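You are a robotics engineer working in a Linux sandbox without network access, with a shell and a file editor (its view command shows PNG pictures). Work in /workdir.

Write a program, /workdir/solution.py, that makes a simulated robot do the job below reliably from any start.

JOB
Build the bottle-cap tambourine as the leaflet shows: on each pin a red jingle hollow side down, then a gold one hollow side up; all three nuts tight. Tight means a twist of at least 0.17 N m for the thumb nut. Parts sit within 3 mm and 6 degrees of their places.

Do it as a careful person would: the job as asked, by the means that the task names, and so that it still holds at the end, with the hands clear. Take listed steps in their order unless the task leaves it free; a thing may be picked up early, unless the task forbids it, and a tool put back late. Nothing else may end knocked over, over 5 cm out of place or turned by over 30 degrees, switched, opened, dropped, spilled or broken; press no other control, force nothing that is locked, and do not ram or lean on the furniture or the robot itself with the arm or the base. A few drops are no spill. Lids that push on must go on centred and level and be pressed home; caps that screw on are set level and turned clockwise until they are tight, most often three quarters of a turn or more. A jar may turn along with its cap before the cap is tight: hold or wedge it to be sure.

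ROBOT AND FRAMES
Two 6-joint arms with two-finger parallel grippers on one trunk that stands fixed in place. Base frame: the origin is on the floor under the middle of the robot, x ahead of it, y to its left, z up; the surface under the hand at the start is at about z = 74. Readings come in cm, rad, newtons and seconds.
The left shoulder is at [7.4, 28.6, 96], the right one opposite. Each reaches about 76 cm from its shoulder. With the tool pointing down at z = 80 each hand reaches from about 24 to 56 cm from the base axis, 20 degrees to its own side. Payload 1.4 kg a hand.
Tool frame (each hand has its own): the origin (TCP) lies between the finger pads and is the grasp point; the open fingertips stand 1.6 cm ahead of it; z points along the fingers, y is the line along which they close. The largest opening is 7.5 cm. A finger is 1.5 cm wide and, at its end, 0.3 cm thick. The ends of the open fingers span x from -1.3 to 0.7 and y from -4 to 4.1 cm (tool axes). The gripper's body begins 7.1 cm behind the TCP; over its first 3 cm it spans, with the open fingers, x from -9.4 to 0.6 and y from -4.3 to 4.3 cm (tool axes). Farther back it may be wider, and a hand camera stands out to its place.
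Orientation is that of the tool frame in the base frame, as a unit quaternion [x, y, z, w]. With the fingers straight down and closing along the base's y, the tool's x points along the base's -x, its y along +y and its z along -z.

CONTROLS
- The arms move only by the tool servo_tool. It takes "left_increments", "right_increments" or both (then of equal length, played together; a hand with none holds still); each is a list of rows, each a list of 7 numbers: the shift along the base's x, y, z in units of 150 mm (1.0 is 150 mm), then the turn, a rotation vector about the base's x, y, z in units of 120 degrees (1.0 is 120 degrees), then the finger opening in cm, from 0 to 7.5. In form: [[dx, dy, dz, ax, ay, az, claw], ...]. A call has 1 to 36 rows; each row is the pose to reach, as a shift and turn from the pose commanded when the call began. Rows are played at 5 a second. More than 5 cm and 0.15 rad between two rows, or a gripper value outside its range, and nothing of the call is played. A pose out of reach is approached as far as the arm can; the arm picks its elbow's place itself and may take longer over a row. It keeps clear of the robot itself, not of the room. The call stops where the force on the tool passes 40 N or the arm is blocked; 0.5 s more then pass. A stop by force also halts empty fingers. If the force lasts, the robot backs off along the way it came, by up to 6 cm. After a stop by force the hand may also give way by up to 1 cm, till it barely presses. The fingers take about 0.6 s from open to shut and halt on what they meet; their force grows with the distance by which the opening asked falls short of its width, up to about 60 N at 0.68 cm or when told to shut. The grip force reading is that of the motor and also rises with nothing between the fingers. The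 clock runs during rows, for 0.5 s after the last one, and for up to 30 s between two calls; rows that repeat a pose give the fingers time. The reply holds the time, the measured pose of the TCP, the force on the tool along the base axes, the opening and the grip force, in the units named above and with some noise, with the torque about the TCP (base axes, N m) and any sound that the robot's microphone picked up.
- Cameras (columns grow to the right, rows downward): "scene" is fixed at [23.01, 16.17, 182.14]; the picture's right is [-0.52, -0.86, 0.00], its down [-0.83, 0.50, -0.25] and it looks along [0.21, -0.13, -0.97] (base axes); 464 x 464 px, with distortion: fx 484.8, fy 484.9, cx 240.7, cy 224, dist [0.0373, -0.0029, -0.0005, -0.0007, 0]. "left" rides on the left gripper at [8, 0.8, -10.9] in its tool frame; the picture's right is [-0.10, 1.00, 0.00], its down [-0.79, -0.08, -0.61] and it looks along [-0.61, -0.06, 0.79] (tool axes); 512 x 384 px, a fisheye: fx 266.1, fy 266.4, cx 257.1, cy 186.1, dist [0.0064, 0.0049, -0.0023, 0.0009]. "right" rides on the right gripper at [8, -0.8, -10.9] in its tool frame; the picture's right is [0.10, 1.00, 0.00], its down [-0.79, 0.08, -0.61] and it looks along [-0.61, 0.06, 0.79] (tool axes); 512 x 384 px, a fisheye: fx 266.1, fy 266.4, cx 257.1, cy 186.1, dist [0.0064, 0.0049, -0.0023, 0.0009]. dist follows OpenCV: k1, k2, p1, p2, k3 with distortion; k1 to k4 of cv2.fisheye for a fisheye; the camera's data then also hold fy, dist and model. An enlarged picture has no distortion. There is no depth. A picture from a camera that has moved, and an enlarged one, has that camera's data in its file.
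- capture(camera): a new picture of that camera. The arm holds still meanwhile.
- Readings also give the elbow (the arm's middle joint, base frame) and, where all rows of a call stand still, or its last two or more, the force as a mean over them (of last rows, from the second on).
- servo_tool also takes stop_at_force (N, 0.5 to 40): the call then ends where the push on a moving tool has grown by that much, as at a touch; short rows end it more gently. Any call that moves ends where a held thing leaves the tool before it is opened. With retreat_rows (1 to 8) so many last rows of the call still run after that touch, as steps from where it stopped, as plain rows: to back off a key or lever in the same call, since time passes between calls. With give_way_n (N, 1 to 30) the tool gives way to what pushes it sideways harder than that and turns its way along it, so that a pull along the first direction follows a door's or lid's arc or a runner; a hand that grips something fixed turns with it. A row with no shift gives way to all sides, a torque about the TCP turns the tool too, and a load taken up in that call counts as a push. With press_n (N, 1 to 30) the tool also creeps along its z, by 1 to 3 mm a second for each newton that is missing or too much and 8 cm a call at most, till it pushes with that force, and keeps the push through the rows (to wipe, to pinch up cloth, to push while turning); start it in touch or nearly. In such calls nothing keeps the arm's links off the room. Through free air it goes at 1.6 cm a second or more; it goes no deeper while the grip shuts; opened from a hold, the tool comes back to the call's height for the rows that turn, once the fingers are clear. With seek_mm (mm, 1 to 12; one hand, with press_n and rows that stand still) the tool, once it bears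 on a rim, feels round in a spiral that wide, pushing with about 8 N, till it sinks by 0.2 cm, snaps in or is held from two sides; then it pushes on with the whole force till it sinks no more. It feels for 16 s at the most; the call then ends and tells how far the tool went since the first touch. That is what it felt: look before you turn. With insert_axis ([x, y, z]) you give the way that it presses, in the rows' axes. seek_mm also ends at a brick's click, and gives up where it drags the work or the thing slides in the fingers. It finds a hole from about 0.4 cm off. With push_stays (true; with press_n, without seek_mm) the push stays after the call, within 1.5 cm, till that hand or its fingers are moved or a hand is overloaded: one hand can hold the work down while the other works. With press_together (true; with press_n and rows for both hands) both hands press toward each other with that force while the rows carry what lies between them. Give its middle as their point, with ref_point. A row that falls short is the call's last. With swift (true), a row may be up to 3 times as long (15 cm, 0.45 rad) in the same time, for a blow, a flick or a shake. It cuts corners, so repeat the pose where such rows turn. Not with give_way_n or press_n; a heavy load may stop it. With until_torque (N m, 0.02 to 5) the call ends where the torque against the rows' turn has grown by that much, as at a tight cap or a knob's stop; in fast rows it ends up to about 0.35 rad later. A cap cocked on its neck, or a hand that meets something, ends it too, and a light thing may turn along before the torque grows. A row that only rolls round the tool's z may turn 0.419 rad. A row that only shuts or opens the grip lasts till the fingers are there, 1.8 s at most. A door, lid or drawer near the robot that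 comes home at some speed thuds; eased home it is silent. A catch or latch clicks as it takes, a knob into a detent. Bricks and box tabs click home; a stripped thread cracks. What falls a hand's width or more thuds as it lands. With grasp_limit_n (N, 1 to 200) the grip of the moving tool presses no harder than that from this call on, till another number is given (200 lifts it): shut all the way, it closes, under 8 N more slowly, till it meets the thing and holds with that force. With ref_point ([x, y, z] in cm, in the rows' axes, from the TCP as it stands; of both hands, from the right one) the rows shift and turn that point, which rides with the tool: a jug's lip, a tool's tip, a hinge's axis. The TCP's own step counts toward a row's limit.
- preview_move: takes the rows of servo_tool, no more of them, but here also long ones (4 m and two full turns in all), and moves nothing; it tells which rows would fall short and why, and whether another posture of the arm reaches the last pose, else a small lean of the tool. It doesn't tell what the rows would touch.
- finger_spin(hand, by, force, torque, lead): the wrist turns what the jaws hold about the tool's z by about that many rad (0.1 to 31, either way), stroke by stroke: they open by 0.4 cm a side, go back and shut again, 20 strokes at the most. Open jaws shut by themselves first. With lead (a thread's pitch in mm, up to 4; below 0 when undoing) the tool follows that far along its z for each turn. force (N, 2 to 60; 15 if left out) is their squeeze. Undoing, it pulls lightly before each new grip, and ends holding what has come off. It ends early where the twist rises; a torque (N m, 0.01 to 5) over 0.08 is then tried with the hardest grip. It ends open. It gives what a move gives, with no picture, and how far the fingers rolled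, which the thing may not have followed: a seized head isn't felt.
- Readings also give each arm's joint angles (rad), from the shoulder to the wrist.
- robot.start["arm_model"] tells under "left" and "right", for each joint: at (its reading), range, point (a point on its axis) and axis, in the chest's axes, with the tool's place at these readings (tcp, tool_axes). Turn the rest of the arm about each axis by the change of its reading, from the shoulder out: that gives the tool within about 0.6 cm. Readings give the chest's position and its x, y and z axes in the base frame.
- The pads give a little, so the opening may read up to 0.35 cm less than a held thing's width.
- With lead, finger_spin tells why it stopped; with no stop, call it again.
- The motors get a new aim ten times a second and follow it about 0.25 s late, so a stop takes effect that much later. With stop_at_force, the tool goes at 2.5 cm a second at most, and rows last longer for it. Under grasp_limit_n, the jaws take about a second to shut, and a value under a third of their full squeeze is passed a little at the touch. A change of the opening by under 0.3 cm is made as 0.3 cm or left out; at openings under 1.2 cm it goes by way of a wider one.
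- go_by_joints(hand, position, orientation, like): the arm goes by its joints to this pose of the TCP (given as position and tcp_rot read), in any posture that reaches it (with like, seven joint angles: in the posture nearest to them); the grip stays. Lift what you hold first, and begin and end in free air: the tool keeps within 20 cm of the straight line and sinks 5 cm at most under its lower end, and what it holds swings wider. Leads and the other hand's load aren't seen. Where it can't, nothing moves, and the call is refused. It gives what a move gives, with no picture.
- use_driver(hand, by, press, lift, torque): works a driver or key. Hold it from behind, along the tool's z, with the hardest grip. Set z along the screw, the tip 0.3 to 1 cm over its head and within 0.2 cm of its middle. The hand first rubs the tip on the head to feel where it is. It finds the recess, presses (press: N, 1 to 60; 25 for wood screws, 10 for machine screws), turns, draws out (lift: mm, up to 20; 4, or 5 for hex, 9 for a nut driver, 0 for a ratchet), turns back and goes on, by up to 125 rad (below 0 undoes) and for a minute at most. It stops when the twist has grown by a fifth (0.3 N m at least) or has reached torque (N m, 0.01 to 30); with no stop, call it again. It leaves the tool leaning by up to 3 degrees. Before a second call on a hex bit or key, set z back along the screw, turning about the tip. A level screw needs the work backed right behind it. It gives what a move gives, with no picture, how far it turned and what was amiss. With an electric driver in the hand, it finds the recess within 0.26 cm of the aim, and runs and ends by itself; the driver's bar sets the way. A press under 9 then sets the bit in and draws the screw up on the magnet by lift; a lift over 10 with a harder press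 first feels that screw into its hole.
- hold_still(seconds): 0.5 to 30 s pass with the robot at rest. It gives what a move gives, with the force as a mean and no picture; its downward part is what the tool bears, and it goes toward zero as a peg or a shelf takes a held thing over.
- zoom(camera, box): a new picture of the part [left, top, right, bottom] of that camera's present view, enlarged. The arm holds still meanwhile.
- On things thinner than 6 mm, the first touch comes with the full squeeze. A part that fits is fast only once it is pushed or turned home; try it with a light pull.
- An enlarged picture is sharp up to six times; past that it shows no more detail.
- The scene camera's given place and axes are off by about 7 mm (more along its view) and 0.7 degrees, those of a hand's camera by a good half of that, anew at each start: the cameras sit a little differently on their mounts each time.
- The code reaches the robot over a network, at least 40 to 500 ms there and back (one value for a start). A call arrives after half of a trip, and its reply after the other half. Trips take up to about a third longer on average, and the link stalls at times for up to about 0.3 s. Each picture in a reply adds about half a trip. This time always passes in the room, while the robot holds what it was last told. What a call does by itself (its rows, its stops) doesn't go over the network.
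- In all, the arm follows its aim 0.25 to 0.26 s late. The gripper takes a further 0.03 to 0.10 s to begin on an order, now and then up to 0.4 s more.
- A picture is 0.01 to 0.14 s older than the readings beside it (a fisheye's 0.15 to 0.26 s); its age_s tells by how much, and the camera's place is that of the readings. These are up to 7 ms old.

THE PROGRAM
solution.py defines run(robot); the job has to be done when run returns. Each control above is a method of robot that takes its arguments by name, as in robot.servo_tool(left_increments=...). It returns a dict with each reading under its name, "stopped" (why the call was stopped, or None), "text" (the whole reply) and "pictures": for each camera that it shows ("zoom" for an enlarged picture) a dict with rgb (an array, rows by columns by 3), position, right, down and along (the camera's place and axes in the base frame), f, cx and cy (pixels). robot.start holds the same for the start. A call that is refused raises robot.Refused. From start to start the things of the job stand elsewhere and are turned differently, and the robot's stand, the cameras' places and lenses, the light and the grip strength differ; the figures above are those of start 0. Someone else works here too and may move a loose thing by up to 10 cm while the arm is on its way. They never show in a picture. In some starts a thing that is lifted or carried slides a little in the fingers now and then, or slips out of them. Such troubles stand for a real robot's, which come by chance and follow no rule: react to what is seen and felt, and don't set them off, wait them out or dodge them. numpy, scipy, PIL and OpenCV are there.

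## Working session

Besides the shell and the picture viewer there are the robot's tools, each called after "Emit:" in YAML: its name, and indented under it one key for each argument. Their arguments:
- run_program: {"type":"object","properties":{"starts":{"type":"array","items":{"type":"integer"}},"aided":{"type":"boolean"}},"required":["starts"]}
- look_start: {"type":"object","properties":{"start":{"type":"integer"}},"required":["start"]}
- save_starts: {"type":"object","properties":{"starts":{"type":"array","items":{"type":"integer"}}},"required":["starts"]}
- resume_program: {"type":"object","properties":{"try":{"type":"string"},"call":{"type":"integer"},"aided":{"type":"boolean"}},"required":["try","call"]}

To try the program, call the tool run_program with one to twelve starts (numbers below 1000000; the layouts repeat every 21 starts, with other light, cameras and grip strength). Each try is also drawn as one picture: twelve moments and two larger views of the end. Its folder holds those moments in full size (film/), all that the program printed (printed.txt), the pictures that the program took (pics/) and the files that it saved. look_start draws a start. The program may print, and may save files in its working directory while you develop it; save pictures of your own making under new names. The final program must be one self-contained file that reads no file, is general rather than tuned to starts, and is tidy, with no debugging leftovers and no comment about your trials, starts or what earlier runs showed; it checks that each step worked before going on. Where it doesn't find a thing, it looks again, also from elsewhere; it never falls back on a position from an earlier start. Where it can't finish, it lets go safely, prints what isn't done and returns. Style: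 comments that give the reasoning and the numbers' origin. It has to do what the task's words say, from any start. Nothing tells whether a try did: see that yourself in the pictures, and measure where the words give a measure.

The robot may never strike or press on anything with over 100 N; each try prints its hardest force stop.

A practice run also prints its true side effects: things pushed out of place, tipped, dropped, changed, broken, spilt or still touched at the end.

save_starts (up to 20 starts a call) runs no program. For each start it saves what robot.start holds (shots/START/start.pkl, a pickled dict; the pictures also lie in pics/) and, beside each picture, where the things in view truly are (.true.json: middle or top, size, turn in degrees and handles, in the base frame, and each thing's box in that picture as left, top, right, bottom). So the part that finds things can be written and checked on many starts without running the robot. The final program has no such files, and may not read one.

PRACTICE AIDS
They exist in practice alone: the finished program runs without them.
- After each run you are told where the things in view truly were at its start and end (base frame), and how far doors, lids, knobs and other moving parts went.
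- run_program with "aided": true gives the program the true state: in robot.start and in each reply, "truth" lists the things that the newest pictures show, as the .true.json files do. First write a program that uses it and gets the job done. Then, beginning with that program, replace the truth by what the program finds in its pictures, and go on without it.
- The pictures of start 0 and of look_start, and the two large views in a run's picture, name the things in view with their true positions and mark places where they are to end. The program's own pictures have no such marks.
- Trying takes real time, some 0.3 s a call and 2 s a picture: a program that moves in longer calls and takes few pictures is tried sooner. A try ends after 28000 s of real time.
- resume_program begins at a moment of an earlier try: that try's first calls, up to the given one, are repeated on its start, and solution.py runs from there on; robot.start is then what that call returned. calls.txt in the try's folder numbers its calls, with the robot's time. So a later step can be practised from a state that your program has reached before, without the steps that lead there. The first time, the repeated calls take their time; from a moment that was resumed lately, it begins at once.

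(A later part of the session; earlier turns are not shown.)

```bash
cd /workdir; cat src/40_bench.py
```

```text
# ---------------------------------------------------------------- what lies where

TEAL_TOP = STAND_TOP + HOOP_THICK
CAP = BEAD.high + HOOP_THICK        # the fitted teal hoop's top over the pinned hoop's
SEAT = {RED: 0.0, GOLD: RED.high, BEAD: 0.0, NUT: CAP}      # where a fitted part's underside is, over the hoop
POSTS = {RED: PINS, GOLD: PINS, BEAD: BOLTS, NUT: BOLTS}


def merged(places, within=2.5):
    """Middles of clusters, the most often seen first."""
    groups = []
    for place in places:
        near = [g for g in groups if apart(np.mean(g, axis=0), place) < within]
        near[0].append(place) if near else groups.append([place])
    return [np.median(g, axis=0) for g in sorted(groups, key=len, reverse=True)]


def cells_near(places, radius):
    return np.any([np.hypot(GRID_X - p[0], GRID_Y - p[1]) < radius for p in places] or [GRID_X < 0], axis=0)


class Bench:
    """What is known of the things on the table, and the looking that keeps it true."""

    def __init__(self, robot):
        self.arms = self.left, self.right = Arm(robot, "left"), Arm(robot, "right")
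        self.hoop = self.teal = None        # poses of the two hoops' tops
        self.capped = False                 # whether the teal hoop is on
        self.loose = {kind: [] for kind in POSTS}       # where the parts that still wait stand
        self.fitted = {kind: [] for kind in POSTS}      # the posts that have theirs
        self.pegs, self.stand = [], None

    def other(self, arm):
        return self.left if arm is self.right else self.right

    # -- the whole table

    def outlook(self, arm, radius, inward, lean):
        bearing = -arm.side * inward
        return pose(hand_axes(bearing, lean), np.r_[(arm.base + radius * heading(bearing))[:2], 95])

    def park(self, arm):
        """Out of the other arm's way and view."""
        T = self.outlook(arm, 27, -0.45, 0.15)
        if np.abs(gap(T, arm.pose)).max() > 1.5:
            arm.move(*arm.way_to(T, 86), pace=4.5)

    def sweep(self, arm):
        """Wide pictures of the arm's half of the table."""
        self.park(self.other(arm))
        views = []
        for outlook in ((29, -0.3, 0.15), (38, -0.2, 0.42), (38, 0.25, 0.42), (27, 0.6, 0.0)):
            T = self.outlook(arm, *outlook)
            arm.arrive(*([T] if views else arm.way_to(T, 86)), pace=4.5)
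            views.append(arm.capture())
        return views

    def circle_hoop(self, arm, place):
        """Zooms of the hoop from above, from both sides and from low down."""
        views = []
        for choices in ([(0, lean, 31) for lean in (0.05, 0.15, 0.25, 0.35, 0.45, 0.55)],
                        [(roll, lean, 28) for roll in (0.9, 0.7, 0.5, 0.3) for lean in (0.35, 0.5, 0.62)],
                        [(0, 0.65, 27), (0, 0.7, 34)],
                        [(roll, lean, 28) for roll in (-0.9, -0.7, -0.5, -0.3) for lean in (0.35, 0.5, 0.62)]):
            for roll, lean, distance in choices:
                R = hand_axes(arm.bearing(place) - arm.side * roll, lean)
                sight = R @ [-np.sin(0.33), 0, np.cos(0.33)]      # the middle of what the fingers leave in view
                T = pose(R, place - distance * sight - R @ arm.mount[:3, 3])
                if arm.bend(T) > 0.65:
                    arm.arrive(T, pace=4.5)
                    views.append(arm.zoom([256, 130], 130))
                    break
        return views

    def sight_rings(self, views, colour, z):
        """Fits of a hoop of this colour, in those pictures that show one."""
        spots = [(view, *spot_ring(view, colour, z)) for view in views]
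        fits = [fit_at(view, lambda eye: ring_edges(eye, colour), flat_pose(place), [3, 3, 2, 0.08, 0.08, 1e-3], 1.5)
                for view, place, match in spots if match > 0.35]
        return [fit for fit in fits if fit.share > 0.55]

    def survey(self):
        """Find everything, and calibrate the arms on the two hoops."""
        views, rings = [], {HOOP_TOP: [], TEAL_TOP: []}
        for arm in self.arms:
            wide = self.sweep(arm)
            arm.grey = table_grey(wide)
            rings[HOOP_TOP] += self.sight_rings(wide, "wood", HOOP_TOP)
            rings[TEAL_TOP] += self.sight_rings(wide, "teal", TEAL_TOP)
            if not rings[HOOP_TOP]:
                raise Trouble("the pinned hoop is not in sight")
            zooms = self.circle_hoop(arm, max(rings[HOOP_TOP], key=lambda fit: fit.share).pose[:3, 3])
            arm.fingertips = find_fingertips(zooms)
            rings[HOOP_TOP] += self.sight_rings(zooms, "wood", HOOP_TOP)
            views += wide
        misfits = calibrate(self.arms, rings)
        log("misfits", misfits.round(1))
        self.place_hoop([fit for fit in rings[HOOP_TOP] if fit.view.fisheye is None])
        self.take_stock(views)

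    def place_hoop(self, fits):
        if not fits:
            raise Trouble("the pinned hoop is not in sight")
        self.hoop = flat_pose([*np.median([fit.pose[:2, 3] for fit in fits], axis=0), HOOP_TOP], spot_yaw(fits, self.capped))
        log("hoop", self.hoop[:3, 3], "%.0f" % np.degrees(wrapped(yaw_of(self.hoop) + np.pi / 4)))

    def look_around(self):
        """Find everything anew, after something was not where or as it should be."""
        if self.hoop is None:
            return self.survey()
        views = [view for arm in self.arms for view in self.sweep(arm)]
        colour, z = ("teal", HOOP_TOP + CAP) if self.capped else ("wood", HOOP_TOP)
        places = [fit.pose[:3, 3] for fit in self.sight_rings(views, colour, z)] or [self.hoop[:3, 3]]
        self.place_hoop(self.sight_rings(self.circle_hoop(self.right, np.median(places, axis=0)), colour, z))
        self.take_stock(views)

    def take_stock(self, views):
        """The teal hoop, the loose parts and the bare table, from wide pictures."""
        if not self.capped:
            fits = self.sight_rings(views, "teal", TEAL_TOP)
            if not fits:
                raise Trouble("the teal hoop is not in sight")
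            x, y, z = np.median([fit.pose[:3, 3] for fit in fits], axis=0)
            self.teal = flat_pose([x, y, TEAL_TOP if self.stand is None or z > HOOP_TOP + 0.75 else HOOP_TOP])
            self.stand = self.teal[:3, 3] if self.teal[2, 3] > HOOP_TOP else self.stand
            log("teal", self.teal[:3, 3], z)
        for kind in POSTS:
            missing = len(POSTS[kind]) - len(self.fitted[kind])
            self.loose[kind] = merged(place for view in views for place in self.waiting(view, kind))[:missing]
            log(kind.name, np.round(self.loose[kind], 1).reshape(-1, 3)[:, :2].tolist())
        self.pegs += self.loose[RED] + self.loose[GOLD]
        self.map_table(views)

    def waiting(self, view, kind):
        """Places of the loose parts of a kind. Jingles wait over the wooden tray, the rest on the bare table."""
        return [place for place, plain, _ in spot_parts(view, kind, kind.rest)
                if (plain < 0.75) == kind.jingle and min(apart(place, arm.base) for arm in self.arms) < 80
                and apart(place, self.hoop[:3, 3]) > HOOP_OUTER + 1]

    def map_table(self, views):
        """How far each spot is from anything that stays (edge, tray, stand, leaflet), and those things as discs."""
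        bare = sum(np.nan_to_num(from_above(view, "table", TABLE)) > 0.5 for view in views) >= 2
        top = ndimage.binary_fill_holes(bare)
        movable = cells_near([self.hoop[:3, 3]], HOOP_OUTER + 1.2 + 2 * self.capped) | cells_near(self.loose[BEAD] + self.loose[NUT], 2.8)
        bare |= movable & ndimage.binary_closing(top, iterations=5)
        taken = ndimage.binary_opening(~bare, np.ones((3, 3)))      # specks under 1.5 cm are dirt or grain
        self.room = ndimage.distance_transform_edt(np.pad(~taken, 1))[1:-1, 1:-1] * GRID
        low = cells_near(self.pegs, 7) | cells_near([self.stand], 15)
        x, y, things, low = (a[::3, ::3] for a in (GRID_X, GRID_Y, taken & (top | low), low))
        self.low_things = [[a, b, 0.9, STAND_TOP - 0.2] for a, b in zip(x[things & low], y[things & low])]
        self.tall_things = [[a, b, 2.0, TABLE + 30] for a, b in zip(x[things & ~low], y[things & ~low])]

    def room_at(self, places):
        cells = (np.asarray(places)[..., :2] - [GRID_X[0, 0], GRID_Y[0, 0]]) / GRID
        return ndimage.map_coordinates(self.room, np.moveaxis(np.atleast_2d(cells), -1, 0), order=1)

    def post_discs(self, hoop):
        discs = []
        for k in range(8):
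            x, y, _ = apply(hoop, post_at(k))
            discs += [[x, y, 0.3, HOOP_TOP + post_high(k)]]
            discs += [[x, y, kind.radius, HOOP_TOP + SEAT[kind] + kind.high] for kind in POSTS if k in self.fitted[kind]]
        return discs

    def obstacles(self, but=None, hoop=True):
        """All that a hand has to keep clear of, except the part at the place but."""
        discs = self.low_things + [[*p[:2], kind.radius, p[2] + kind.high] for kind in POSTS for p in self.loose[kind] if p is not but]
        discs += [[*p[:2], 0.5, p[2] + 0.3] for p in self.pegs]
        if not self.capped and but is not self.teal:
            discs += ring_discs(self.teal[:3, 3], self.teal[2, 3])
        if hoop:
            discs += ring_discs(self.hoop[:3, 3], HOOP_TOP + CAP * self.capped) + self.post_discs(self.hoop)
        return discs

    # -- from close by

    def rods(self):
        """The stretches of the posts that still show: (post, radius, from, to), heights over the hoop."""
        if self.capped:
            return [(k, BOLT_RADIUS, CAP + 0.1, BOLT_HIGH - 0.15) for k in BOLTS if k not in self.fitted[NUT]]
        return ([(k, BOLT_RADIUS, 2.4 if k in self.fitted[BEAD] else 0.2, BOLT_HIGH - 0.15) for k in BOLTS] +
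                [(k, PIN_RADIUS, 0.2 + 0.65 * sum(k in self.fitted[j] for j in (RED, GOLD)), PIN_HIGH - 0.15) for k in PINS])

    def body_edges(self, eye):
        if self.capped:
            return [(points + CAP * UP, *rest) for points, *rest in teal_edges(eye - CAP * UP, holes=False)]
        return ring_edges(eye, "wood")

    def hoop_edges(self, eye):
        return self.body_edges(eye) + [flank for k, *rod in self.rods() for flank in rod_edges(eye, [post_at(k)], *rod, "any")]

    def refit_hoop(self, view, reach=0.7, span=0.12, least=0.3):
        """The hoop's pose as this picture shows it, free of the arm's errors."""
        ring = fit_at(view, self.body_edges, self.hoop, [1, 1, 0.3, 0.005, 0.005, 1e-3], reach)
        if ring.share < least:
            raise Trouble("the hoop is not where it was")
        if self.capped:     # only a wide picture shows enough of the holes
            angle, margin = wrapped(spot_holes(view, ring.local @ flat_pose(CAP * UP)), np.pi / 4), view.fisheye is not None
        else:
            angle, margin = scan_turn(view, ring.local, self.rods(), span)
        fit = Fit(view, self.hoop_edges, ring.local @ flat_pose([0, 0, 0], angle * (margin > 0.5)), [0.1, 0.1, 0.1, 0.002, 0.002, 0.005], 0.1)
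        log("   hoop", gap(fit.pose, self.hoop)[:3], np.degrees(gap(fit.pose, self.hoop)[3:]), "share %.2f margin %.1f" % (ring.share, margin))
        self.hoop = flat_pose([*fit.pose[:2, 3], HOOP_TOP], yaw_of(fit.pose))
        return fit.pose

    def turn_to_match(self, k, place):
        """Correct the hoop's turn by where its post k was seen."""
        x, y, _ = place - self.hoop[:3, 3]
        self.hoop = flat_pose(self.hoop[:3, 3], np.arctan2(y, x) - k * np.pi / 4)

    def tip_of(self, arm, k):
        """The tip of post k as the arm's camera sees it now, and the picture."""
        view = arm.zoom_on(apply(self.hoop, post_at(k) + 2 * UP), 125)
        tip = apply(self.refit_hoop(view), post_at(k) + UP * post_high(k))
        if self.capped:     # the teal hoop has play on the bolts
            fit = fit_at(view, bolt_end_edges, flat_pose(tip), [0.3, 0.3, 0.01, 1e-3, 1e-3, 1e-3], 0.4)
            log("   bolt", fit.pose[:3, 3] - tip, "share %.2f" % fit.share)
            if fit.share < 0.3:
                raise Trouble("the bolt's end is not in sight")
            tip = fit.pose[:3, 3]
            self.turn_to_match(k, tip)
        return tip, view

    def find_part(self, arm, kind, place, within=2.6):
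        """Where the part that was near place stands now."""
        view = arm.zoom_on(place + kind.high * UP, 70)
        places = [p for p, *_ in spot_parts(view, kind, place[2]) if apart(p, place) < within]
        guess = min(places, key=lambda p: apart(p, place), default=place)
        fit = fit_at(view, kind.edges, flat_pose(guess), [1, 1, 0.15, 0.01, 0.01, 1e-3], 0.5, kind.rough)
        log("   found", kind.name, len(places), fit.pose[:3, 3] - place, "share %.2f" % fit.share)
        if fit.share < 0.4:
            raise Trouble("no %s stands at %s" % (kind.name, np.round(place[:2])))
        return fit.pose[:3, 3]

    def held_part(self, arm, kind, guess):
        """The part's pose in the tool's frame."""
        view = arm.zoom_on(apply(arm.pose @ guess, kind.high / 2 * UP), 46)
        fit = Fit(view, kind.edges, inverse(arm.mount) @ guess, [0.5, 0.5, 0.3, 0.03, 0.03, 1e-3], 0.5, kind.rough)
        held = arm.mount @ fit.local
        log("   held", gap(held, guess)[:3], np.degrees(gap(held, guess)[3:]), "share %.2f" % fit.share)
        if fit.share < 0.35:
            raise Trouble("the %s is not in the fingers as it should be" % kind.name)
        return held

    def find_teal(self, view, guess, reach):
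        """The teal hoop's pose in the camera's frame, turned so that post 0 is one of its holes."""
        ring = Fit(view, lambda eye: teal_edges(eye, False), guess, [1, 1, 0.5, 0.03, 0.03, 1e-3], reach)
        if ring.share < 0.35:
            raise Trouble("the teal hoop is not where it should be")
        angle = wrapped(spot_holes(view, ring.local), np.pi / 4)
        fit = Fit(view, teal_edges, ring.local @ flat_pose([0, 0, 0], angle), [0.1, 0.1, 0.1, 0.01, 0.01, 0.02], 0.15)
        log("   teal", gap(fit.local, guess)[:3], np.degrees(angle), "share %.2f %.2f" % (ring.share, fit.share))
        return fit.local
```

```bash
cd /workdir; sed -n 1,300p src/50_job.py
```

```text
# ---------------------------------------------------------------- the job

CARRY = 83.0            # TCP height at which a held part clears the bolts by a finger's breadth
NEAR = 28.0             # nearer to the trunk than this x, a hand may meet the robot itself
LEANS = (0.0, 0.1, 0.2, 0.3, 0.4, 0.5, 0.6, 0.7, 0.8, -0.15, -0.3)      # rad; leaning the fingers outward adds up to 19 cm of reach
RELEASE = {RED: 0.94, GOLD: 1.1, BEAD: 0.5, NUT: CAP + 0.55}    # a part is let go this far over the hoop, the fingertips clear of it
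RING_WIDTH = HOOP_OUTER - HOOP_INNER


class Stance:
    """One way for a hand to hold a part that stands at some place."""

    def __init__(self, arm, lean, yaw, T, cost):
        self.arm, self.lean, self.yaw, self.pose, self.cost = arm, lean, yaw, T, cost

    @cached_property
    def roomy(self):
        T = self.pose
        return T[0, 3] > NEAR or self.arm.has_room(at_height(T, CARRY), shifted(T, [-0.7, 0, 0]))


def ring_grips(leans):
    """Hand poses in a ring's frame (origin on its top): across its width, midway between two posts."""
    for lean in leans:
        for k in np.arange(8) + 0.5:
            for way in (1, -1):
                R = hand_axes(k * np.pi / 4 + way * np.pi / 2, lean)
                # The fingertips span x from -1.3 to 0.7; their lowest corner stays just over the ring's underside.
                yield lean, pose(R, post_at(k) + (np.sin(lean) - 0.78) * UP - R @ [-0.3, 0, FINGERTIP])


class Job(Bench):
    def __init__(self, robot):
        super().__init__(robot)
        self.carried = None                 # (kind, stance, pose in the tool's frame) of a part in a hand
        self.turned = dict.fromkeys(BOLTS, 0.0)     # rad that each nut has been screwed on
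        self.tight = []
        self.settled = None                 # where the hoop was put to be worked on

    # -- planning a carry

    def stances(self, kind, place, among=None):
        """The ways to hold a part at place. Small leans and rolls and a well bent elbow cost least."""
        discs, hand, found = self.obstacles(place), hand_points(kind.opening), []
        for arm, lean in among or [(arm, lean) for arm in self.arms for lean in LEANS]:
            for roll in (0, 0.5, -0.5, 1, -1, 1.5, -1.5):
                yaw = arm.bearing(place) + roll
                T = kind.grip(place, yaw, lean)
                bent = arm.bend(T, at_height(T, CARRY))
                if bent > 0.35 and clearance(apply(T, hand), discs) > 0.15:
                    cost = abs(lean) + 0.4 * abs(roll) + 1.5 * max(0, 0.8 - bent)
                    found.append(Stance(arm, lean, yaw, T, cost + 2 * (clearance(apply(T, hand), self.tall_things) < 0)))
        return found

    def pair_up(self, firsts, lasts):
        """The cheapest two stances of one arm and one lean; with the lean kept, the part stays level."""
        pairs = [(a, b) for a in firsts for b in lasts if a.arm is b.arm and a.lean == b.lean]
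        for a, b in sorted(pairs, key=lambda pair: pair[0].cost + pair[1].cost):
            self.park(self.other(a.arm))
            if a.roomy and b.roomy:
                return a, b

    def free_spots(self, near):
        """Places on the bare table, in easy reach and with room for the fingers, the nearest first."""
        spots = np.stack([GRID_X, GRID_Y, np.full_like(GRID_X, TABLE)], -1)[::5, ::5][self.room[::5, ::5] > 3.5]
        discs = self.obstacles(near) + [[*self.hoop[:2, 3], HOOP_OUTER + 1, CARRY]]
        return sorted((p for p in spots if p[0] > NEAR and 25 < min(apart(p, arm.base) for arm in self.arms) < 46
                       and clearance(p[None] - 9 * UP, discs) > 4), key=lambda p: apart(p, near))

    # -- small parts

    def pick(self, kind, place, stance):
        arm = stance.arm
        log(kind.name, "from", place, arm.name, "lean", stance.lean, "roll %.1f" % (stance.yaw - arm.bearing(place)), "t", arm.reply["t"])
        arm.opening = kind.opening
        arm.arrive(*arm.way_to(raised(stance.pose, kind.high + 1.8), CARRY))
        seen = self.find_part(arm, kind, place)
        grip = kind.grip(seen, stance.yaw, stance.lean)
        arm.arrive(raised(grip, kind.high + 1.2), grip, pace=1.5)
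        log("   grip off", gap(arm.pose, grip)[:3])
        arm.grip(15, 2 * kind.radius)
        self.loose[kind] = [p for p in self.loose[kind] if p is not place]
        self.carried = kind, stance, inverse(arm.pose) @ flat_pose(seen)
        arm.move(raised(arm.pose, 1.2), pace=0.5)       # slowly off the peg

    def let_go(self):
        kind, stance, _ = self.carried
        stance.arm.fingers(kind.opening)
        self.carried = None

    def set_down(self, goal, stance):
        kind, _, held = self.carried
        arm, R = stance.arm, stance.pose[:3, :3]
        T = pose(R, goal - R @ held[:3, 3])
        arm.move(*arm.way_to(raised(T, 1.5), CARRY))
        arm.move(raised(T, -0.15), pace=0.5, free=False)
        self.let_go()
        arm.rise(CARRY)
        self.loose[kind].append(goal)

    def ferry(self, kind, place, suits):
        """Move a part to the nearest free spot that suits."""
        firsts = self.stances(kind, place)
        for spot in [spot for spot in self.free_spots(place) if suits(spot)][:25] if firsts else []:
            plan = self.pair_up(firsts, self.stances(kind, spot, {(a.arm, a.lean): 0 for a in firsts}))
            if plan:
                log("ferry to", spot)
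                self.pick(kind, place, plan[0])
                return self.set_down(spot, plan[1])
        raise Trouble("no hand can move the %s at %s" % (kind.name, np.round(place[:2])))

    def draw_near(self, place):
        """Drag a nut that is too far off to be pinched, with the shut fingertips on its top.

        With the camera turned to the side the hand can lean till it lies almost in line with the arm.
        """
        arm = min(self.arms, key=lambda arm: apart(place, arm.base))
        bearing, hand, discs = arm.bearing(place), hand_points(0), self.obstacles(place) + self.tall_things

        def touch(R, at, height):
            return pose(R, at + (NUT.high + height) * UP - R @ [-0.2, 0, FINGERTIP])

        pulls = [reach * heading(bearing + aside) for reach in (9, 6, 3) for aside in (0, 0.4, -0.4)]
        axes = [hand_axes(bearing, lean) @ turn([0, 0, roll]) for lean in (0.7, 0.8, 0.9, 1.0) for roll in (1.57, -1.57)]
        for pull, R in ((pull, R) for pull in pulls for R in axes):
            way = [touch(R, place - share * pull, 0) for share in (0, 0.5, 1)]
            if (self.room_at(place - pull)[0] > 2 and arm.bend(*way, raised(way[0], 3)) > 0.45
                    and min(clearance(apply(T, hand), discs) for T in way) > 0.3):
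                break
        else:
            raise Trouble("no hand reaches the nut at %s" % np.round(place[:2]))
        log("draw", place, pull, R[:, 2])
        self.park(self.other(arm))
        arm.opening = 0
        arm.arrive(*arm.way_to(raised(way[-1], 5), CARRY), raised(way[0], 3))
        seen = self.find_part(arm, NUT, place)
        arm.arrive(touch(R, seen, 0.8), pace=1.0)
        arm.move(touch(R, seen, -1.0), pace=0.5, free=False)
        log("   on it", gap(arm.pose, touch(R, seen, 0))[:3], arm.reply[arm.name + "_force"])
        arm.follow(arm.path_through([touch(R, seen - pull, -1.0)], 0.8, arm.joints_for(touch(R, seen, -1.0))), free=False)
        arm.move(raised(arm.pose, 3), pace=1.0, rest=1)
        self.loose[NUT] = [p for p in self.loose[NUT] if p is not place] + [self.find_part(arm, NUT, seen - pull, 4) * [1, 1, 0] + TABLE * UP]
        return self.loose[NUT][-1]

    def thread(self, k, stance):
        """Bring the held part's hole onto post k. Returns the hand's pose with the hole at the post's tip."""
        kind, first, held = self.carried
        arm, axes = stance.arm, stance.pose[:3, :3]
        tip = apply(self.hoop, post_at(k) + UP * post_high(k))
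        for attempt in range(5):
            point = apply(held, kind.mouth * UP)
            q = arm.joints_for(pose(axes, tip - axes @ point))
            if q is None:
                break
            hover = arm.pose_at(arm.sunk(q, point, tip[2] + kind.radius + kind.mouth + 0.2))    # from there the tip shows
            arm.arrive(*arm.way_to(hover, CARRY))
            held = self.held_part(arm, kind, held)
            self.carried, point = (kind, first, held), apply(held, kind.mouth * UP)
            tip, _ = self.tip_of(arm, k)
            log("   miss", arm.landing(arm.q, [point], [tip]))
            for look in range(3):
                t = arm.reply["t"]
                good = arm.aim([point], [tip], 0.05)
                if not good:
                    break
                tip, _ = self.tip_of(arm, k)
                log("   aimed", "%.1f s" % (arm.reply["t"] - t), arm.landing(arm.q, [point], [tip]))
                if np.linalg.norm(arm.landing(arm.q, [point], [tip])) < 0.09:
                    break
            if not good:
                continue
            R = arm.pose_at(arm.sunk(arm.q, point, tip[2]))[:3, :3]
            entry, depth = pose(R, tip - R @ point), 0.8 if kind is NUT else 1.2
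            arm.sink(point, tip[2] - 0.5, raised(entry, -depth))
            log("   down", apply(arm.pose, point) - tip, arm.reply[arm.name + "_force"])
            if apply(arm.pose, point)[2] < tip[2] - depth / 3:      # a part that stands on the tip stays above it
                return entry
            log("   BLOCKED")
            arm.move(raised(arm.pose, 1.2), pace=0.6, free=False)
        raise Trouble("the %s does not go onto its post" % kind.name)

    def fit_part(self, kind, k):
        """Take a waiting part and put it on post k."""
        if not self.loose[kind]:
            raise Trouble("a %s is missing" % kind.name)
        self.bring_hoop_near()
        # Leaning more than 0.5 rad, the camera is too low to judge the post's place.
        lasts = [b for b in self.stances(kind, apply(self.hoop, post_at(k) + RELEASE[kind] * UP)) if b.lean <= 0.5]
        place = min(self.loose[kind], key=lambda p: apart(p, self.hoop[:3, 3]))
        if kind is NUT and not self.stances(kind, place):
            place = self.draw_near(place)
        plan = self.pair_up(self.stances(kind, place), lasts)
        if not plan:
            among = {(b.arm, b.lean): 0 for b in lasts}
            self.ferry(kind, place, lambda spot: any(a.bend(kind.grip(spot, a.bearing(spot), lean)) > 0.7 for a, lean in among))
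            place = self.loose[kind][-1]
            plan = self.pair_up(self.stances(kind, place), lasts)
        if not plan:
            raise Trouble("no hand can bring the %s to its post" % kind.name)
        arm = plan[0].arm
        self.pick(kind, place, plan[0])
        log("   to post", k, "roll %.1f" % (plan[1].yaw - arm.bearing(plan[1].pose[:3, 3])))
        entry = self.thread(k, plan[1])
        if kind in (GOLD, BEAD):
            arm.move(raised(entry, RELEASE[kind] - post_high(k)), pace=0.5, free=False)
        self.let_go()
        arm.move(raised(entry, 1.0), pace=1.2, rest=1)
        seat = apply(self.hoop, post_at(k) + (SEAT[kind] + 0.5 * (kind is NUT)) * UP)
        self.find_part(arm, kind, seat, 0.8)
        self.fitted[kind].append(k)

    # -- the hoop as a whole

    def work_place(self):
        """Where the hoop should lie: the right hand serves all posts, and the left brings the teal hoop.

        Returns that place and the loose parts that stand in the way there.
        """
        here = self.hoop[:3, 3]
        parts = [(kind, p) for kind in POSTS for p in self.loose[kind] if p[2] < HOOP_TOP]
        need = min(HOOP_OUTER + 1, self.room_at(here)[0] - 0.3)
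        best = (np.inf, here, [])
        for goal in [here] + [np.array([x, y, HOOP_TOP]) for x in range(37, 56) for y in range(-15, 16)]:
            way = np.linspace(here, goal, 12)
            far = max(0, apart(goal, self.right.base) - 47) + max(0, apart(goal, self.left.base) - 54)
            cost = far + 0.1 * apart(goal, here) + 2 * (goal is not here)
            if cost < best[0] and self.room_at(way).min() > need:
                in_way = [(kind, p) for kind, p in parts if goal is not here and min(apart(p, w) for w in way[1:]) < HOOP_OUTER + 3]
                best = min(best, (cost + len(in_way), goal, in_way), key=lambda choice: choice[0])
        return best[1:]

    def bring_hoop_near(self):
        here = self.hoop[:3, 3]
        if self.settled is not None and apart(here, self.settled) < 3:
            return
        goal, in_way = self.work_place()
        log("work place", goal, len(in_way))
        for kind, place in in_way:
            self.ferry(kind, place, lambda spot: min(apart(spot, w) for w in np.linspace(here, goal, 12)) > HOOP_OUTER + 5)
        self.slide_hoop(flat_pose(goal, yaw_of(self.hoop)), 1.5, np.pi)
        self.settled = self.hoop[:3, 3]

    def slide_plan(self, goal):
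        """The arm and grip that take the hoop farthest toward goal, and the share of the way that they manage."""
        discs, plans = self.obstacles(hoop=False), []
        for lean, G in ring_grips((0, 0.25, 0.5)):
            G = raised(G, CAP * self.capped)
            if clearance(apply(self.hoop @ G, hand_points(RING_WIDTH + 0.3)), self.post_discs(self.hoop)) < 0:
                continue
            for arm in self.arms:
                done = 0
                for share in np.linspace(0, 1, 11):
                    T = between(self.hoop, goal, share) @ G
                    if T[0, 3] < NEAR or arm.bend(T, raised(T, 5)) < 0.5 or clearance(apply(T, hand_points(5)), discs) < 0.2:
                        break
                    done = share
                if done:
                    plans.append((done - 0.1 * lean + 0.02 * arm.bend(self.hoop @ G), arm, G, done))
        if not plans:
            raise Trouble("no hand can shift the hoop")
        return max(plans, key=lambda plan: plan[0])[1:]

    def slide_hoop(self, goal, near, angle):
        """Slide the hoop over the table by its rim, till it is within near (cm) and angle (rad) of goal."""
        for _ in range(6):
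            miss = gap(goal, self.hoop)
            if np.linalg.norm(miss[:2]) < near and abs(miss[5]) < angle:
                return
            arm, G, share = self.slide_plan(goal)
            log("slide", miss[:2], "%.0f" % np.degrees(miss[5]), arm.name, "share", share, "t", arm.reply["t"])
            self.park(self.other(arm))
            arm.opening = 5.0
            arm.arrive(*arm.way_to(raised(self.hoop @ G, 5), CARRY + 1))
            start = self.refit_hoop(arm.capture(), 1.0)
            start = flat_pose(start[:3, 3], yaw_of(start))
            arm.arrive(raised(start @ G, 2), start @ G, pace=1.5)
            arm.grip(30, RING_WIDTH)
            held = inverse(arm.pose) @ self.hoop
            way = [raised(between(start, goal, s) @ G, 0.1) for s in np.linspace(0, share, 12)[1:]]
            arm.move(*way, pace=2.0, free=False)
            arm.relax()
            slid = arm.pose @ held
            self.hoop = flat_pose([*slid[:2, 3], HOOP_TOP], yaw_of(slid))
            arm.fingers(5.0)
            arm.move(raised(arm.pose, 5), pace=1.5, rest=1)
            self.refit_hoop(arm.capture(), 1.0)
        raise Trouble("the hoop does not get to its place")

    # -- the teal hoop

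    def teal_grip(self, arm):
        """The grip on the teal hoop nearest to the arm."""
        for _, G in sorted(ring_grips((0, 0.2, 0.4)), key=lambda grip: (grip[0], apart((self.teal @ grip[1])[:3, 3], arm.base))):
            T = self.teal @ G
            if (arm.bend(T, raised(T, 8)) > 0.4 and clearance(apply(T, hand_points(5)), self.obstacles(self.teal)) > 0
                    and (T[0, 3] > NEAR or arm.has_room(raised(T, 8), T))):
                return G
        raise Trouble("no hand can take the teal hoop")
```

```bash
cd /workdir; sed -n 300,520p src/50_job.py; cat harness.py dev.py pic.py lg.sh tr.sh py; ls runs
```

```text
    def take_teal(self, arm):
        """Lift the teal hoop; returns its pose in the tool's frame."""
        self.park(self.other(arm))
        arm.opening = 5.0
        for height in (6, 2):       # the first look shows its holes, between which it is taken
            G = self.teal_grip(arm)
            arm.arrive(*arm.way_to(raised(self.teal @ G, height), CARRY + 1))
            view = arm.capture()
            seen = view.pose @ self.find_teal(view, inverse(view.pose) @ self.teal, 1.0)
            self.teal = flat_pose([*seen[:2, 3], self.teal[2, 3]], yaw_of(seen))
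        ring = flat_pose(seen[:3, 3], yaw_of(seen))
        arm.arrive(ring @ G, pace=1.5)
        arm.grip(200, RING_WIDTH)
        held = inverse(arm.pose) @ ring
        arm.move(raised(arm.pose, 1.5), pace=0.5)
        arm.move(at_height(arm.pose, CARRY + 2), rest=1)
        was = held  # DEV
        held = arm.mount @ self.find_teal(arm.capture(), inverse(arm.mount) @ held, 0.6)
        log("   held", gap(held, was)[:3], np.degrees(gap(held, was)[3:]))
        return held

    def fit_teal(self):
        """Lower the teal hoop over all three bolts at once."""
        self.bring_hoop_near()
        arm = self.left
        log("teal t", arm.reply["t"])
        held = self.take_teal(arm)
        turns = sorted((held @ flat_pose([0, 0, 0], k * np.pi / 4) for k in range(8)),
                       key=lambda Z: apart((self.hoop @ inverse(Z))[:3, 3], arm.base))
        held = next((Z for Z in turns if arm.bend(*(raised(self.hoop @ inverse(Z), z) for z in (CAP, 9))) > 0.5), None)
        if held is None:
            raise Trouble("the teal hoop cannot be brought over the bolts")
        holes = [post_at(k) - HOOP_THICK * UP for k in BOLTS]
        H = self.hoop
        for attempt in range(5):
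            entry = raised(flat_pose(H[:3, 3], yaw_of(H)) @ inverse(held), BOLT_HIGH + HOOP_THICK)
            hover = arm.pose_at(arm.sunk(arm.joints_for(entry), held[:3, 3], H[2, 3] + BOLT_HIGH + HOOP_THICK + 0.7))
            arm.arrive(*arm.way_to(hover, CARRY + 2))
            for look in range(4):
                view = arm.capture()
                H = self.refit_hoop(view, least=0.15)
                held = arm.mount @ self.find_teal(view, inverse(arm.mount) @ held, 0.3)
                points, tips = apply(held, holes), apply(H, [post_at(k) + BOLT_HIGH * UP for k in BOLTS])
                miss = np.linalg.norm(arm.landing(arm.q, points, tips), axis=1).max()
                log("   miss", arm.landing(arm.q, points, tips).ravel(), "heights", (apply(arm.pose, points) - tips)[:, 2])
                if miss < 0.1 or miss > 0.3 or look == 3 or not arm.aim(points, tips, 0.07):
                    break
            if miss > 0.1:
                continue
            point, tip = points.mean(0), tips.mean(0)
            entry = arm.pose_at(arm.sunk(arm.q, point, tip[2]))
            arm.sink(point, tip[2] - 0.5, raised(entry, -1.2))
            view = arm.capture()
            seen = view.pose @ self.find_teal(view, inverse(arm.mount) @ held, 0.6)
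            log("   down", (apply(arm.pose, points) - tips)[:, 2], (apply(seen, holes) - tips)[:, 2], arm.reply[arm.name + "_force"])
            if (apply(seen, holes) - tips)[:, 2].max() < -0.3:
                break
            arm.move(raised(arm.pose, 1.5), pace=0.6, free=False)
        else:
            raise Trouble("the teal hoop does not go over the bolts")
        arm.move(raised(entry, -2.2), pace=0.4, free=False)
        arm.fingers(5.0)
        self.capped = True
        arm.move(raised(entry, 2), pace=1.2, rest=1)
        self.refit_hoop(arm.capture())

    # -- the nuts

    def face_bolt(self, k):
        """Turn the hoop so that bolt k is on the right arm's side, where the upright hand can roll freely."""
        self.bring_hoop_near()
        centre = self.hoop[:3, 3]
        side = self.right.bearing(centre) + np.pi + 0.4     # a little away from the left hand
        self.slide_hoop(flat_pose(centre, side - k * np.pi / 4), 3.0, 0.25)

    def hold_down(self, k):
        """The left fingertips press on the teal hoop opposite bolt k, the hand leaning away from the right one."""
        arm = self.left
        arm.opening = 0

        def touch(R):
            return pose(R, apply(self.hoop, post_at(k + 4) + CAP * UP) - R @ [-0.3, 0, FINGERTIP])

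        for yaw in (0, 0.3, 0.6, 0.9):
            R = turn([0, 0, yaw]) @ turn([-0.7, 0, 0]) @ hand_axes(0)
            if arm.bend(touch(R), raised(touch(R), 5)) > 0.6:
                break
        arm.arrive(*arm.way_to(raised(touch(R), 1), CARRY + 2))
        arm.move(raised(touch(R), -1.8), pace=0.5, free=False)      # the soft arm makes 7 N of that
        log("   hold", yaw, gap(arm.pose, touch(R))[:3], arm.reply["left_force"])
        if abs(gap(arm.pose, touch(R))[2]) > 0.8:
            raise Trouble("the left hand does not rest on the teal hoop")

    def screw_home(self, k):
        """Run the nut on bolt k down and tighten it, stroke by stroke."""
        arm, holding, idle = self.right, False, []
        self.face_bolt(k)
        self.park(self.left)
        nut = apply(self.hoop, post_at(k))
        yaw = arm.bearing(nut)

        def grip(roll):
            return NUT.grip(nut, yaw + roll, 0)

        def widest():
            for sweep in (1.8, 1.6, 1.4, 1.1, 0.8):
                if arm.bend(grip(0)) > 0.3 and arm.has_room(*(grip(r) for r in np.linspace(sweep, -sweep, 9))):
                    return sweep
            raise Trouble("the right hand has no room to turn the nut")

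        def roll_to(end, pace, height=0.0, **options):
            rolls = np.linspace(roll, end, int(abs(end - roll) / pace) + 2)[1:]
            arm.follow([arm.joints_for(raised(grip(r), height)) for r in rolls], free=False, swift=True, **options)
            return end

        arm.opening, sweep, roll, twist = 4.4, None, 0.0, 0.0
        while self.turned[k] < 12 * 2 * np.pi:
            turns = self.turned[k] / (2 * np.pi)
            nut[2] = HOOP_TOP + CAP + max(0, 0.55 - 0.1 * turns)        # it starts 5.5 mm up; the pitch is 1 mm
            if sweep is None:
                arm.move(*arm.way_to(raised(grip(0), 1.5), CARRY))
                sweep = widest()
            if turns > 4.9 and not holding:
                self.hold_down(k)
                holding, sweep = True, widest()
            roll = roll_to(sweep, BACK, 0.4, rest=2)
            nut = self.find_part(arm, NUT, nut)
            arm.move(grip(sweep), pace=0.5)
            arm.grip(35 if holding else 12, 2 * NUT.radius)
            while roll > 0.01 - sweep and twist < TWIST:
                step = min(roll + sweep, max(0.45, (TWIST - twist) / 0.12) if holding else np.inf)
                roll = roll_to(roll - step, FORTH if turns and twist < 0.1 else 0.13)
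                self.turned[k] += step
                torque = arm.reply["right_torque"][2]
                idle += [] if holding else [torque]
                twist = max(twist, torque - np.median(idle or [0.1])) if holding else 0
                log("      turns %.2f" % (self.turned[k] / 2 / np.pi), "torque %.2f" % torque, gap(arm.pose, grip(roll))[:3], arm.width, "t", arm.reply["t"])
            arm.relax()
            arm.fingers(4.4)
            if twist >= TWIST:
                self.tight.append(k)
                log("TIGHT", k, "idle %.2f" % np.median(idle or [0.1]), "t", arm.reply["t"])
                break
        arm.rise(CARRY)
        self.left.rise(CARRY + 2)
        self.refit_hoop(arm.capture(), 1.5)
        if k not in self.tight:
            raise Trouble("the nut does not get tight")

    # -- all of it

    def next_step(self):
        """The leaflet's next step that is not done yet, as (what, how)."""
        if self.hoop is None:
            return "finding the parts", self.survey
        for kind in (RED, GOLD, BEAD):
            for k in POSTS[kind]:
                if k not in self.fitted[kind]:
                    return "a " + kind.name, lambda: self.fit_part(kind, k)
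        if not self.capped:
            return "the teal hoop", self.fit_teal
        side = self.right.bearing(self.hoop[:3, 3]) + np.pi + 0.4
        for k in sorted(set(BOLTS) - set(self.tight), key=lambda k: abs(wrapped(yaw_of(self.hoop) + k * np.pi / 4 - side))):
            if k in self.fitted[NUT]:
                return "tightening a nut", lambda: self.screw_home(k)
            return "a nut", lambda: (self.face_bolt(k), self.fit_part(NUT, k))

    def clear_hands(self):
        """Put down what is carried, let go of what is not, and lift both hands."""
        for arm in self.arms:
            if self.carried and self.carried[1].arm is arm and arm.width > 1:
                kind, stance, held = self.carried
                arm.rise(CARRY)
                for spot in self.free_spots(arm.pose[:3, 3])[:25]:
                    lasts = self.stances(kind, spot, [(arm, stance.lean)])
                    if lasts:
                        self.set_down(spot, min(lasts, key=lambda last: last.cost))
                        break
            elif arm.opening == 0 and arm.width > 1:
                arm.fingers(arm.width + 1.4)
            arm.rise(CARRY + 2)
        self.carried = None

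    def build(self):
        troubles = 0
        while step := self.next_step():
            try:
                step[1]()
                troubles = 0
                checkpoint(self)
            except Trouble as trouble:
                log("TROUBLE", step[0], trouble)
                checkpoint(self)
                troubles += 1
                if troubles > MAX_TROUBLES:
                    raise
                self.clear_hands()
                self.look_around()
        for arm in self.arms:
            self.park(arm)


TWIST = 0.3
FORTH, BACK = 0.25, 0.35
MAX_TROUBLES = 0


def log(*words):
    print(*words)


def checkpoint(job):
    pass
"""Development only: taping, checkpoints and resuming."""
import sys; sys.path.insert(0,'/workdir')
import pickle, io, traceback, numpy as np, core
from tape import Tape, End
np.set_printoptions(precision=2,suppress=True,linewidth=200)
KINDS=lambda:{k.name:k for k in vars(core).values() if isinstance(k,core.Kind)}
class P(pickle.Pickler):
    def persistent_id(s,o):
        if isinstance(o,Tape): return 'robot'
        if isinstance(o,core.Kind): return o.name
class U(pickle.Unpickler):
    def persistent_load(s,i): return s.robot if i=='robot' else KINDS()[i]
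def _getstate(v):
    d=dict(v.__dict__); d['layers']={}; return d
core.View.__getstate__=_getstate
def load(path,robot):
    u=U(open(path,'rb')); u.robot=robot; return u.load()
def go(robot,resume=None,body=None,quiet=True,cap=0):
    """resume: (run dir, call)."""
    tape=Tape(robot); tape.cap=cap; base=resume[1] if resume else 0
    lf=open('log.txt','w')
    def log(*w):
        print('[%d]'%(base+tape.i),*w,file=lf,flush=True)
        if not quiet: print(*w)
    def checkpoint(job):
        with open('ck_%d.pkl'%(base+tape.i),'wb') as f: P(f).dump(job)
        log('checkpoint')
    core.log=log; core.checkpoint=checkpoint
    job=load('/workdir/runs/%s/ck_%d.pkl'%resume,tape) if resume else core.Job(tape)
    with open('ck_start.pkl','wb') as f: P(f).dump(job)
    try: (body or core.Job.build)(job)
    except End: log('CAP'); print('cap')
    except Exception:
        log(traceback.format_exc()); print(traceback.format_exc().strip().split('\n')[-1][:200])
    return job
def offline(d,body=None,upto=None,quiet=True,keep=lambda f:True):
    """Replay a run's tape through the present code; returns the job and all fits made."""
    tape=Tape(None,d+'/tape.pkl',upto or 0); fits=[]
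    init=core.Fit.__init__
    def spy(s,view,shape,*a,**k):
        init(s,view,shape,*a,**k); s.shape=shape; s.call=tape.i; s.args=(a,k); s.model=[e for e in shape(core.inverse(s.local)[:3,3])]
        for o in fits[-3:]:
            if o.view is not view: o.view.layers={}
        if keep(s): fits.append(s)
    core.Fit.__init__=spy; core.log=(lambda *w:None) if quiet else (lambda *w:print('[%d]'%tape.i,*w))
    job=load(d+'/ck_start.pkl',tape)
    try: (body or core.Job.build)(job)
    except End: pass
    except Exception: traceback.print_exc()
    core.Fit.__init__=init
    return job,fits
"""Development helpers."""
import sys; sys.path.insert(0,'/workdir')
from core import *
from tape import *
import glob, time, pickle
np.set_printoptions(precision=2,suppress=True,linewidth=220)
def replay(d):
    tp=read(d+'/tape.pkl')
    class Rb: start=unpack(tp[0][2])
    A={h:Arm(Rb,h) for h in ('left','right')}; views=[]
    for i,(name,kw,r) in enumerate(tp[1:]):
        if isinstance(r,str): continue
        if name in('capture','zoom'):
            if kw['camera']=='scene': continue
            p=list(unpack(r)['pictures'].values())[0]; v=View(A[kw['camera']],p); v.box=kw.get("box"); v.pic=p; v.call=i+1; v.width=v.arm.width; v.truth=r.get('truth'); views.append(v)
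        elif 'left_position' in r:
            for a in A.values(): a.take(r)
    return Rb.start,A,views
def draw(v,pts,scale=1,im=None,crop=None):
    im=(v.rgb if im is None else im).clip(0,255).astype(np.uint8)[...,::-1]; o=np.zeros(2)
    if crop is not None:
        x0,y0,x1,y1=[int(c) for c in crop]; P=600; im=cv2.copyMakeBorder(im,P,P,P,P,0)[y0+P:y1+P,x0+P:x1+P]; o=np.array([x0,y0])
    im=cv2.resize(im,None,fx=scale,fy=scale,interpolation=cv2.INTER_CUBIC if scale>=1 else cv2.INTER_AREA)
    for k,uv in enumerate(pts):
        c=[(0,255,0),(0,0,255),(255,0,0),(255,0,255),(0,255,255)][k%5]
        for u in np.asarray(uv).reshape(-1,2)-o:
            if np.all(np.isfinite(u)) and np.abs(u).max()<3000: cv2.circle(im,(int(round(((u[0]+.5)*scale-.5)*16)),int(round(((u[1]+.5)*scale-.5)*16))),12,c,-1,cv2.LINE_AA,4)
    return im
def sheet(ims,cols,out='/workdir/tmp/m.png'):
    h=max(i.shape[0] for i in ims); w=max(i.shape[1] for i in ims); M=np.zeros((h*((len(ims)+cols-1)//cols),w*cols,3),np.uint8)
    for k,i in enumerate(ims): M[k//cols*h:k//cols*h+i.shape[0],k%cols*w:k%cols*w+i.shape[1]]=i
    cv2.imwrite(out,M)
import harness
def overlay(f,size=400,pad=1.25):
    v=f.view; uv=np.vstack([v.pixels(apply(f.local,e[0])) for e in f.model if len(e[0])]); H,W=v.rgb.shape[:2]
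    lo=np.clip(uv.min(0),0,[W,H]); hi=np.clip(uv.max(0),0,[W,H]); c=(lo+hi)/2; h=min(max(hi-lo)/2*pad,W/2)
    im=draw(v,[f.found],size/(2*int(h)),crop=[int(c[0])-int(h),int(c[1])-int(h),int(c[0])+int(h),int(c[1])+int(h)])
    s=size/(2*int(h)); o=np.array([int(c[0])-int(h),int(c[1])-int(h)])
    for u in (uv-o+.5)*s-.5:
        if 0<=u[0]<im.shape[1]-1 and 0<=u[1]<im.shape[0]-1: im[int(round(u[1])),int(round(u[0]))]=(255,0,255)
    cv2.putText(im,'%d %.2f'%(f.call,f.share),(3,14),0,0.5,(255,255,255),1); return im
def show(fits,calls,cols=4,size=320): sheet([overlay(f,size) for c in calls for f in fits if f.call==c],cols)
def plot(series,size=(420,300),title=''):
    W,H=size; im=np.full((H,W,3),255,np.uint8); P=np.vstack([np.c_[x,y] for x,y in series]); lo,hi=P.min(0),P.max(0); hi=hi+1e-9
    f=lambda x,y:(int(30+(x-lo[0])/(hi[0]-lo[0])*(W-40)),int(H-20-(y-lo[1])/(hi[1]-lo[1])*(H-40)))
    cv2.line(im,f(lo[0],0),f(hi[0],0),(200,200,200)); cv2.line(im,f(0,lo[1]),f(0,hi[1]),(200,200,200))
    for k,(x,y) in enumerate(series):
        for a,b in zip(x,y): cv2.circle(im,f(a,b),1,[(200,0,0),(0,0,220),(0,150,0),(200,0,200),(0,160,200)][k%5],-1)
    cv2.putText(im,'%s x %.3g..%.3g y %.3g..%.3g'%(title,lo[0],hi[0],lo[1],hi[1]),(3,13),0,0.42,(0,0,0),1); return im
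"""pic.py size cols run:call,call ... : montage of the pictures taken at those calls (run = start number or folder)."""
import sys,glob,cv2,numpy as np
from tape import read,unpack
size,cols=int(sys.argv[1]),int(sys.argv[2]); ims=[]
for a in sys.argv[3:]:
    r,cs=a.split(':'); d='/workdir/runs/'+r if '_' in r else sorted(glob.glob('/workdir/runs/*_start'+r))[-1]; tp=read(d+'/tape.pkl')
    for c in cs.split(','):
        im=next(list(unpack(e[2])['pictures'].values()) for e in tp[int(c):] if e[0] in ('zoom','capture'))[0]['rgb'][...,::-1]; s=size/max(im.shape[:2]); im=cv2.resize(im,None,fx=s,fy=s,interpolation=cv2.INTER_AREA)
        cv2.putText(im,r[-2:]+':'+c,(3,14),0,0.5,(0,255,0),1); ims.append(im)
h=max(i.shape[0] for i in ims); M=np.zeros((h*((len(ims)+cols-1)//cols),size*cols,3),np.uint8)
for k,i in enumerate(ims): M[k//cols*h:k//cols*h+i.shape[0],k%cols*size:k%cols*size+i.shape[1]]=i
cv2.imwrite('/workdir/tmp/m.png',M)
#!/bin/bash
# lg.sh start from to [extra filter]
D=$(ls -d /workdir/runs/*_start$1 | tail -1); echo "== $D"
awk -v a=$2 -v b=$3 '{n=substr($1,2)+0} n>=a&&n<=b' $D/log.txt | grep -vE "checkpoint|\] (red jingle|gold jingle|teal|nut|bead) \[|${4:-xxxx}" | cut -c1-${W:-130} | tr -s ' '
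#!/bin/bash
# usage: tr.sh runprefix [context] [max troubles]
cd /workdir
for d in runs/$1*; do echo "== $d"; grep -m ${3:-1} -B${2:-5} -E "TROUBLE" $d/log.txt | grep -v checkpoint | cut -c1-150 | tr -s ' '; done
#!/bin/bash
cd /workdir; ulimit -v 3500000; OMP_NUM_THREADS=1 OPENBLAS_NUM_THREADS=1 PYTHONPATH=/workdir:$PYTHONPATH exec timeout ${T:-400} python "$@"
002_start0
003_start0
004_start0
005_start17
005_start7
005_start8
006_start13
006_start8
007_start7
008_start14
008_start16
009_start7
010_start28
010_start7
011_start7
011_start8
012_start7
013_start7
014_start7
015_start7
016_start7
017_start7
018_start7
019_start7
020_start7
021_start7
022_start7
023_start7
024_start1
024_start10
024_start14
024_start15
024_start16
024_start18
024_start2
024_start3
024_start4
024_start6
025_start1
025_start7
026_start21
026_start26
026_start29
026_start30
026_start32
026_start33
026_start35
026_start37
026_start38
026_start39
026_start40
026_start41
```

```bash
cd /workdir; ls runs/026_start21 runs/025_start1; ls runs/025_start1/film; cat tape.py; cat stats.py; for s in 21 26 29 30 32 33 35 37 38 39 40 41; do echo -n "$s: "; tail -1 runs/026_start$s/log.txt | cut -c1-100; done
```

```text
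runs/025_start1:
calls.txt
ck_113.pkl
ck_128.pkl
ck_145.pkl
ck_163.pkl
ck_178.pkl
ck_193.pkl
ck_208.pkl
ck_233.pkl
ck_256.pkl
ck_276.pkl
ck_296.pkl
ck_323.pkl
ck_34.pkl
ck_496.pkl
ck_522.pkl
ck_62.pkl
ck_704.pkl
ck_728.pkl
ck_78.pkl
ck_912.pkl
ck_93.pkl
ck_start.pkl
film
film.png
log.txt
pics
printed.txt
solution.py
tape.pkl

runs/026_start21:
calls.txt
ck_110.pkl
ck_124.pkl
ck_174.pkl
ck_208.pkl
ck_249.pkl
ck_275.pkl
ck_290.pkl
ck_307.pkl
ck_334.pkl
ck_34.pkl
ck_360.pkl
ck_59.pkl
ck_78.pkl
ck_94.pkl
ck_start.pkl
film
film.png
log.txt
pics
printed.txt
solution.py
tape.pkl
00_0s.png
01_62s.png
02_114s.png
03_197s.png
04_313s.png
05_437s.png
06_683s.png
07_888s.png
08_1096s.png
09_1351s.png
10_1579s.png
11_1878s.png
"""Development only: record the calls of a try, and replay them to rebuild the program's state."""
import pickle, cv2, numpy as np, time, os
def pack(r):
    r=dict(r); ps={}
    for k,p in r.get('pictures',{}).items():
        p=dict(p); p['rgb']=cv2.imencode('.png',p['rgb'],[cv2.IMWRITE_PNG_COMPRESSION,1])[1].tobytes(); ps[k]=p
    r['pictures']=ps; return r
def unpack(r):
    r=dict(r); ps={}
    for k,p in r.get('pictures',{}).items():
        p=dict(p); p['rgb']=cv2.imdecode(np.frombuffer(p['rgb'],np.uint8),1); ps[k]=p
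    r['pictures']=ps; return r
def read(path):
    out=[]
    with open(path,'rb') as f:
        while True:
            try: out.append(pickle.load(f))
            except Exception: return out
class End(BaseException): pass
class Tape:
    def __init__(s,robot,old=None,n=0,out='tape.pkl'):
        s.robot=robot; s.Refused=robot.Refused if robot else type('Refused',(Exception,),{})
        s.old=read(old) if old else None; s.n=(n or len(s.old)-1) if old else 0; s.i=0
        s.f=open(out,'wb') if robot else None
        s.start=unpack(s.old[0][2]) if old else robot.start
        s.put(('start',{},pack(s.start))); s.warned=0; s.cap=0; s.wall0=0; s.t=0
    def put(s,e):
        if s.f: pickle.dump(e,s.f); s.f.flush()
    def __getattr__(s,name):
        if name.startswith('_'): raise AttributeError(name)
        def call(**kw):
            s.i+=1
            if s.i<=s.n:
                e=s.old[s.i]
                if e[0]!=name: print('TAPE MISMATCH',s.i,e[0],name); raise End()
                s.put(e)
                if isinstance(e[2],str): raise s.Refused(e[2])
                r=unpack(e[2])
            else:
                if not s.robot: raise End()
                try: r=getattr(s.robot,name)(**kw)
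                except s.Refused as x:
                    s.put((name,kw,str(x))); raise
                s.put((name,kw,dict(pack(r),wall=os.fstat(s.f.fileno()).st_mtime)))
                s.wall0=s.wall0 or os.fstat(s.f.fileno()).st_mtime
                if s.cap and os.fstat(s.f.fileno()).st_mtime-s.wall0>s.cap*60: raise End()
            s.t=r.get('t',s.t)
            return r
        return call
import re,glob,sys,numpy as np
np.set_printoptions(precision=2,suppress=True,linewidth=200)
num=lambda s:[float(x) for x in re.findall(r'-?\d+\.?\d*',s)]
R=[]
for d in sorted(sum((glob.glob('/workdir/runs/%s*'%p) for p in sys.argv[1:]),[])):
    cur=None
    for l in open(d+'/log.txt'):
        m=re.match(r'\[(\d+)\] +(.*)',l)
        if not m: continue
        c,t=int(m[1]),m[2]
        m=re.match(r'(red|gold|bead|nut).* from \[(.*)\] (left|right) lean (\S+) roll (\S+)',t)
        if m: cur=dict(run=d[-2:],call=c,kind=m[1],arm=m[3],lean=float(m[4]),roll=float(m[5]),held=[],down=[],blocked=0); R.append(cur)
        elif cur is None: continue
        elif t.startswith('found') and 'found' not in cur: cur['found']=num(t[t.index('['):])
        elif t.startswith('grip off'): cur['off']=num(t)
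        elif t.startswith('held') and 'share' in t: cur['held'].append(num(t))
        elif t.startswith('to post'): cur['post'],cur['roll2']=num(t)
        elif t.startswith('down') and len(num(t))==6: cur['down'].append(num(t))
        elif t.startswith('BLOCKED'): cur['blocked']+=1
if __name__=='__main__':
    for k in ('red','gold','bead','nut'):
        H=np.array([r['held'][0] for r in R if r['kind']==k and r['held'] and r['held'][0][6]>.35])
        if len(H): print(k,len(H),'held mean',H.mean(0),'sd',H.std(0))
    for a in ('left','right'):
        O=np.array([r['off'] for r in R if r['arm']==a and 'off' in r]); print(a,len(O),'off',O.mean(0),O.std(0))
    for r in R:
        if r['held'] and (r['blocked'] or np.abs(r['held'][0][:3]).max()>0.22 or np.abs(r['held'][0][3:5]).max()>2.5): print(r['run'],r['call'],r['kind'],r['arm'][0],r['lean'],'off',r.get('off'),'held',r['held'][0],'blocked',r['blocked'])
21: 
26: 
29: 
30: 
32: [500] CAP
33: [529] CAP
35: 
37: 
38: 
39: [523] CAP
40: 
41: 
```

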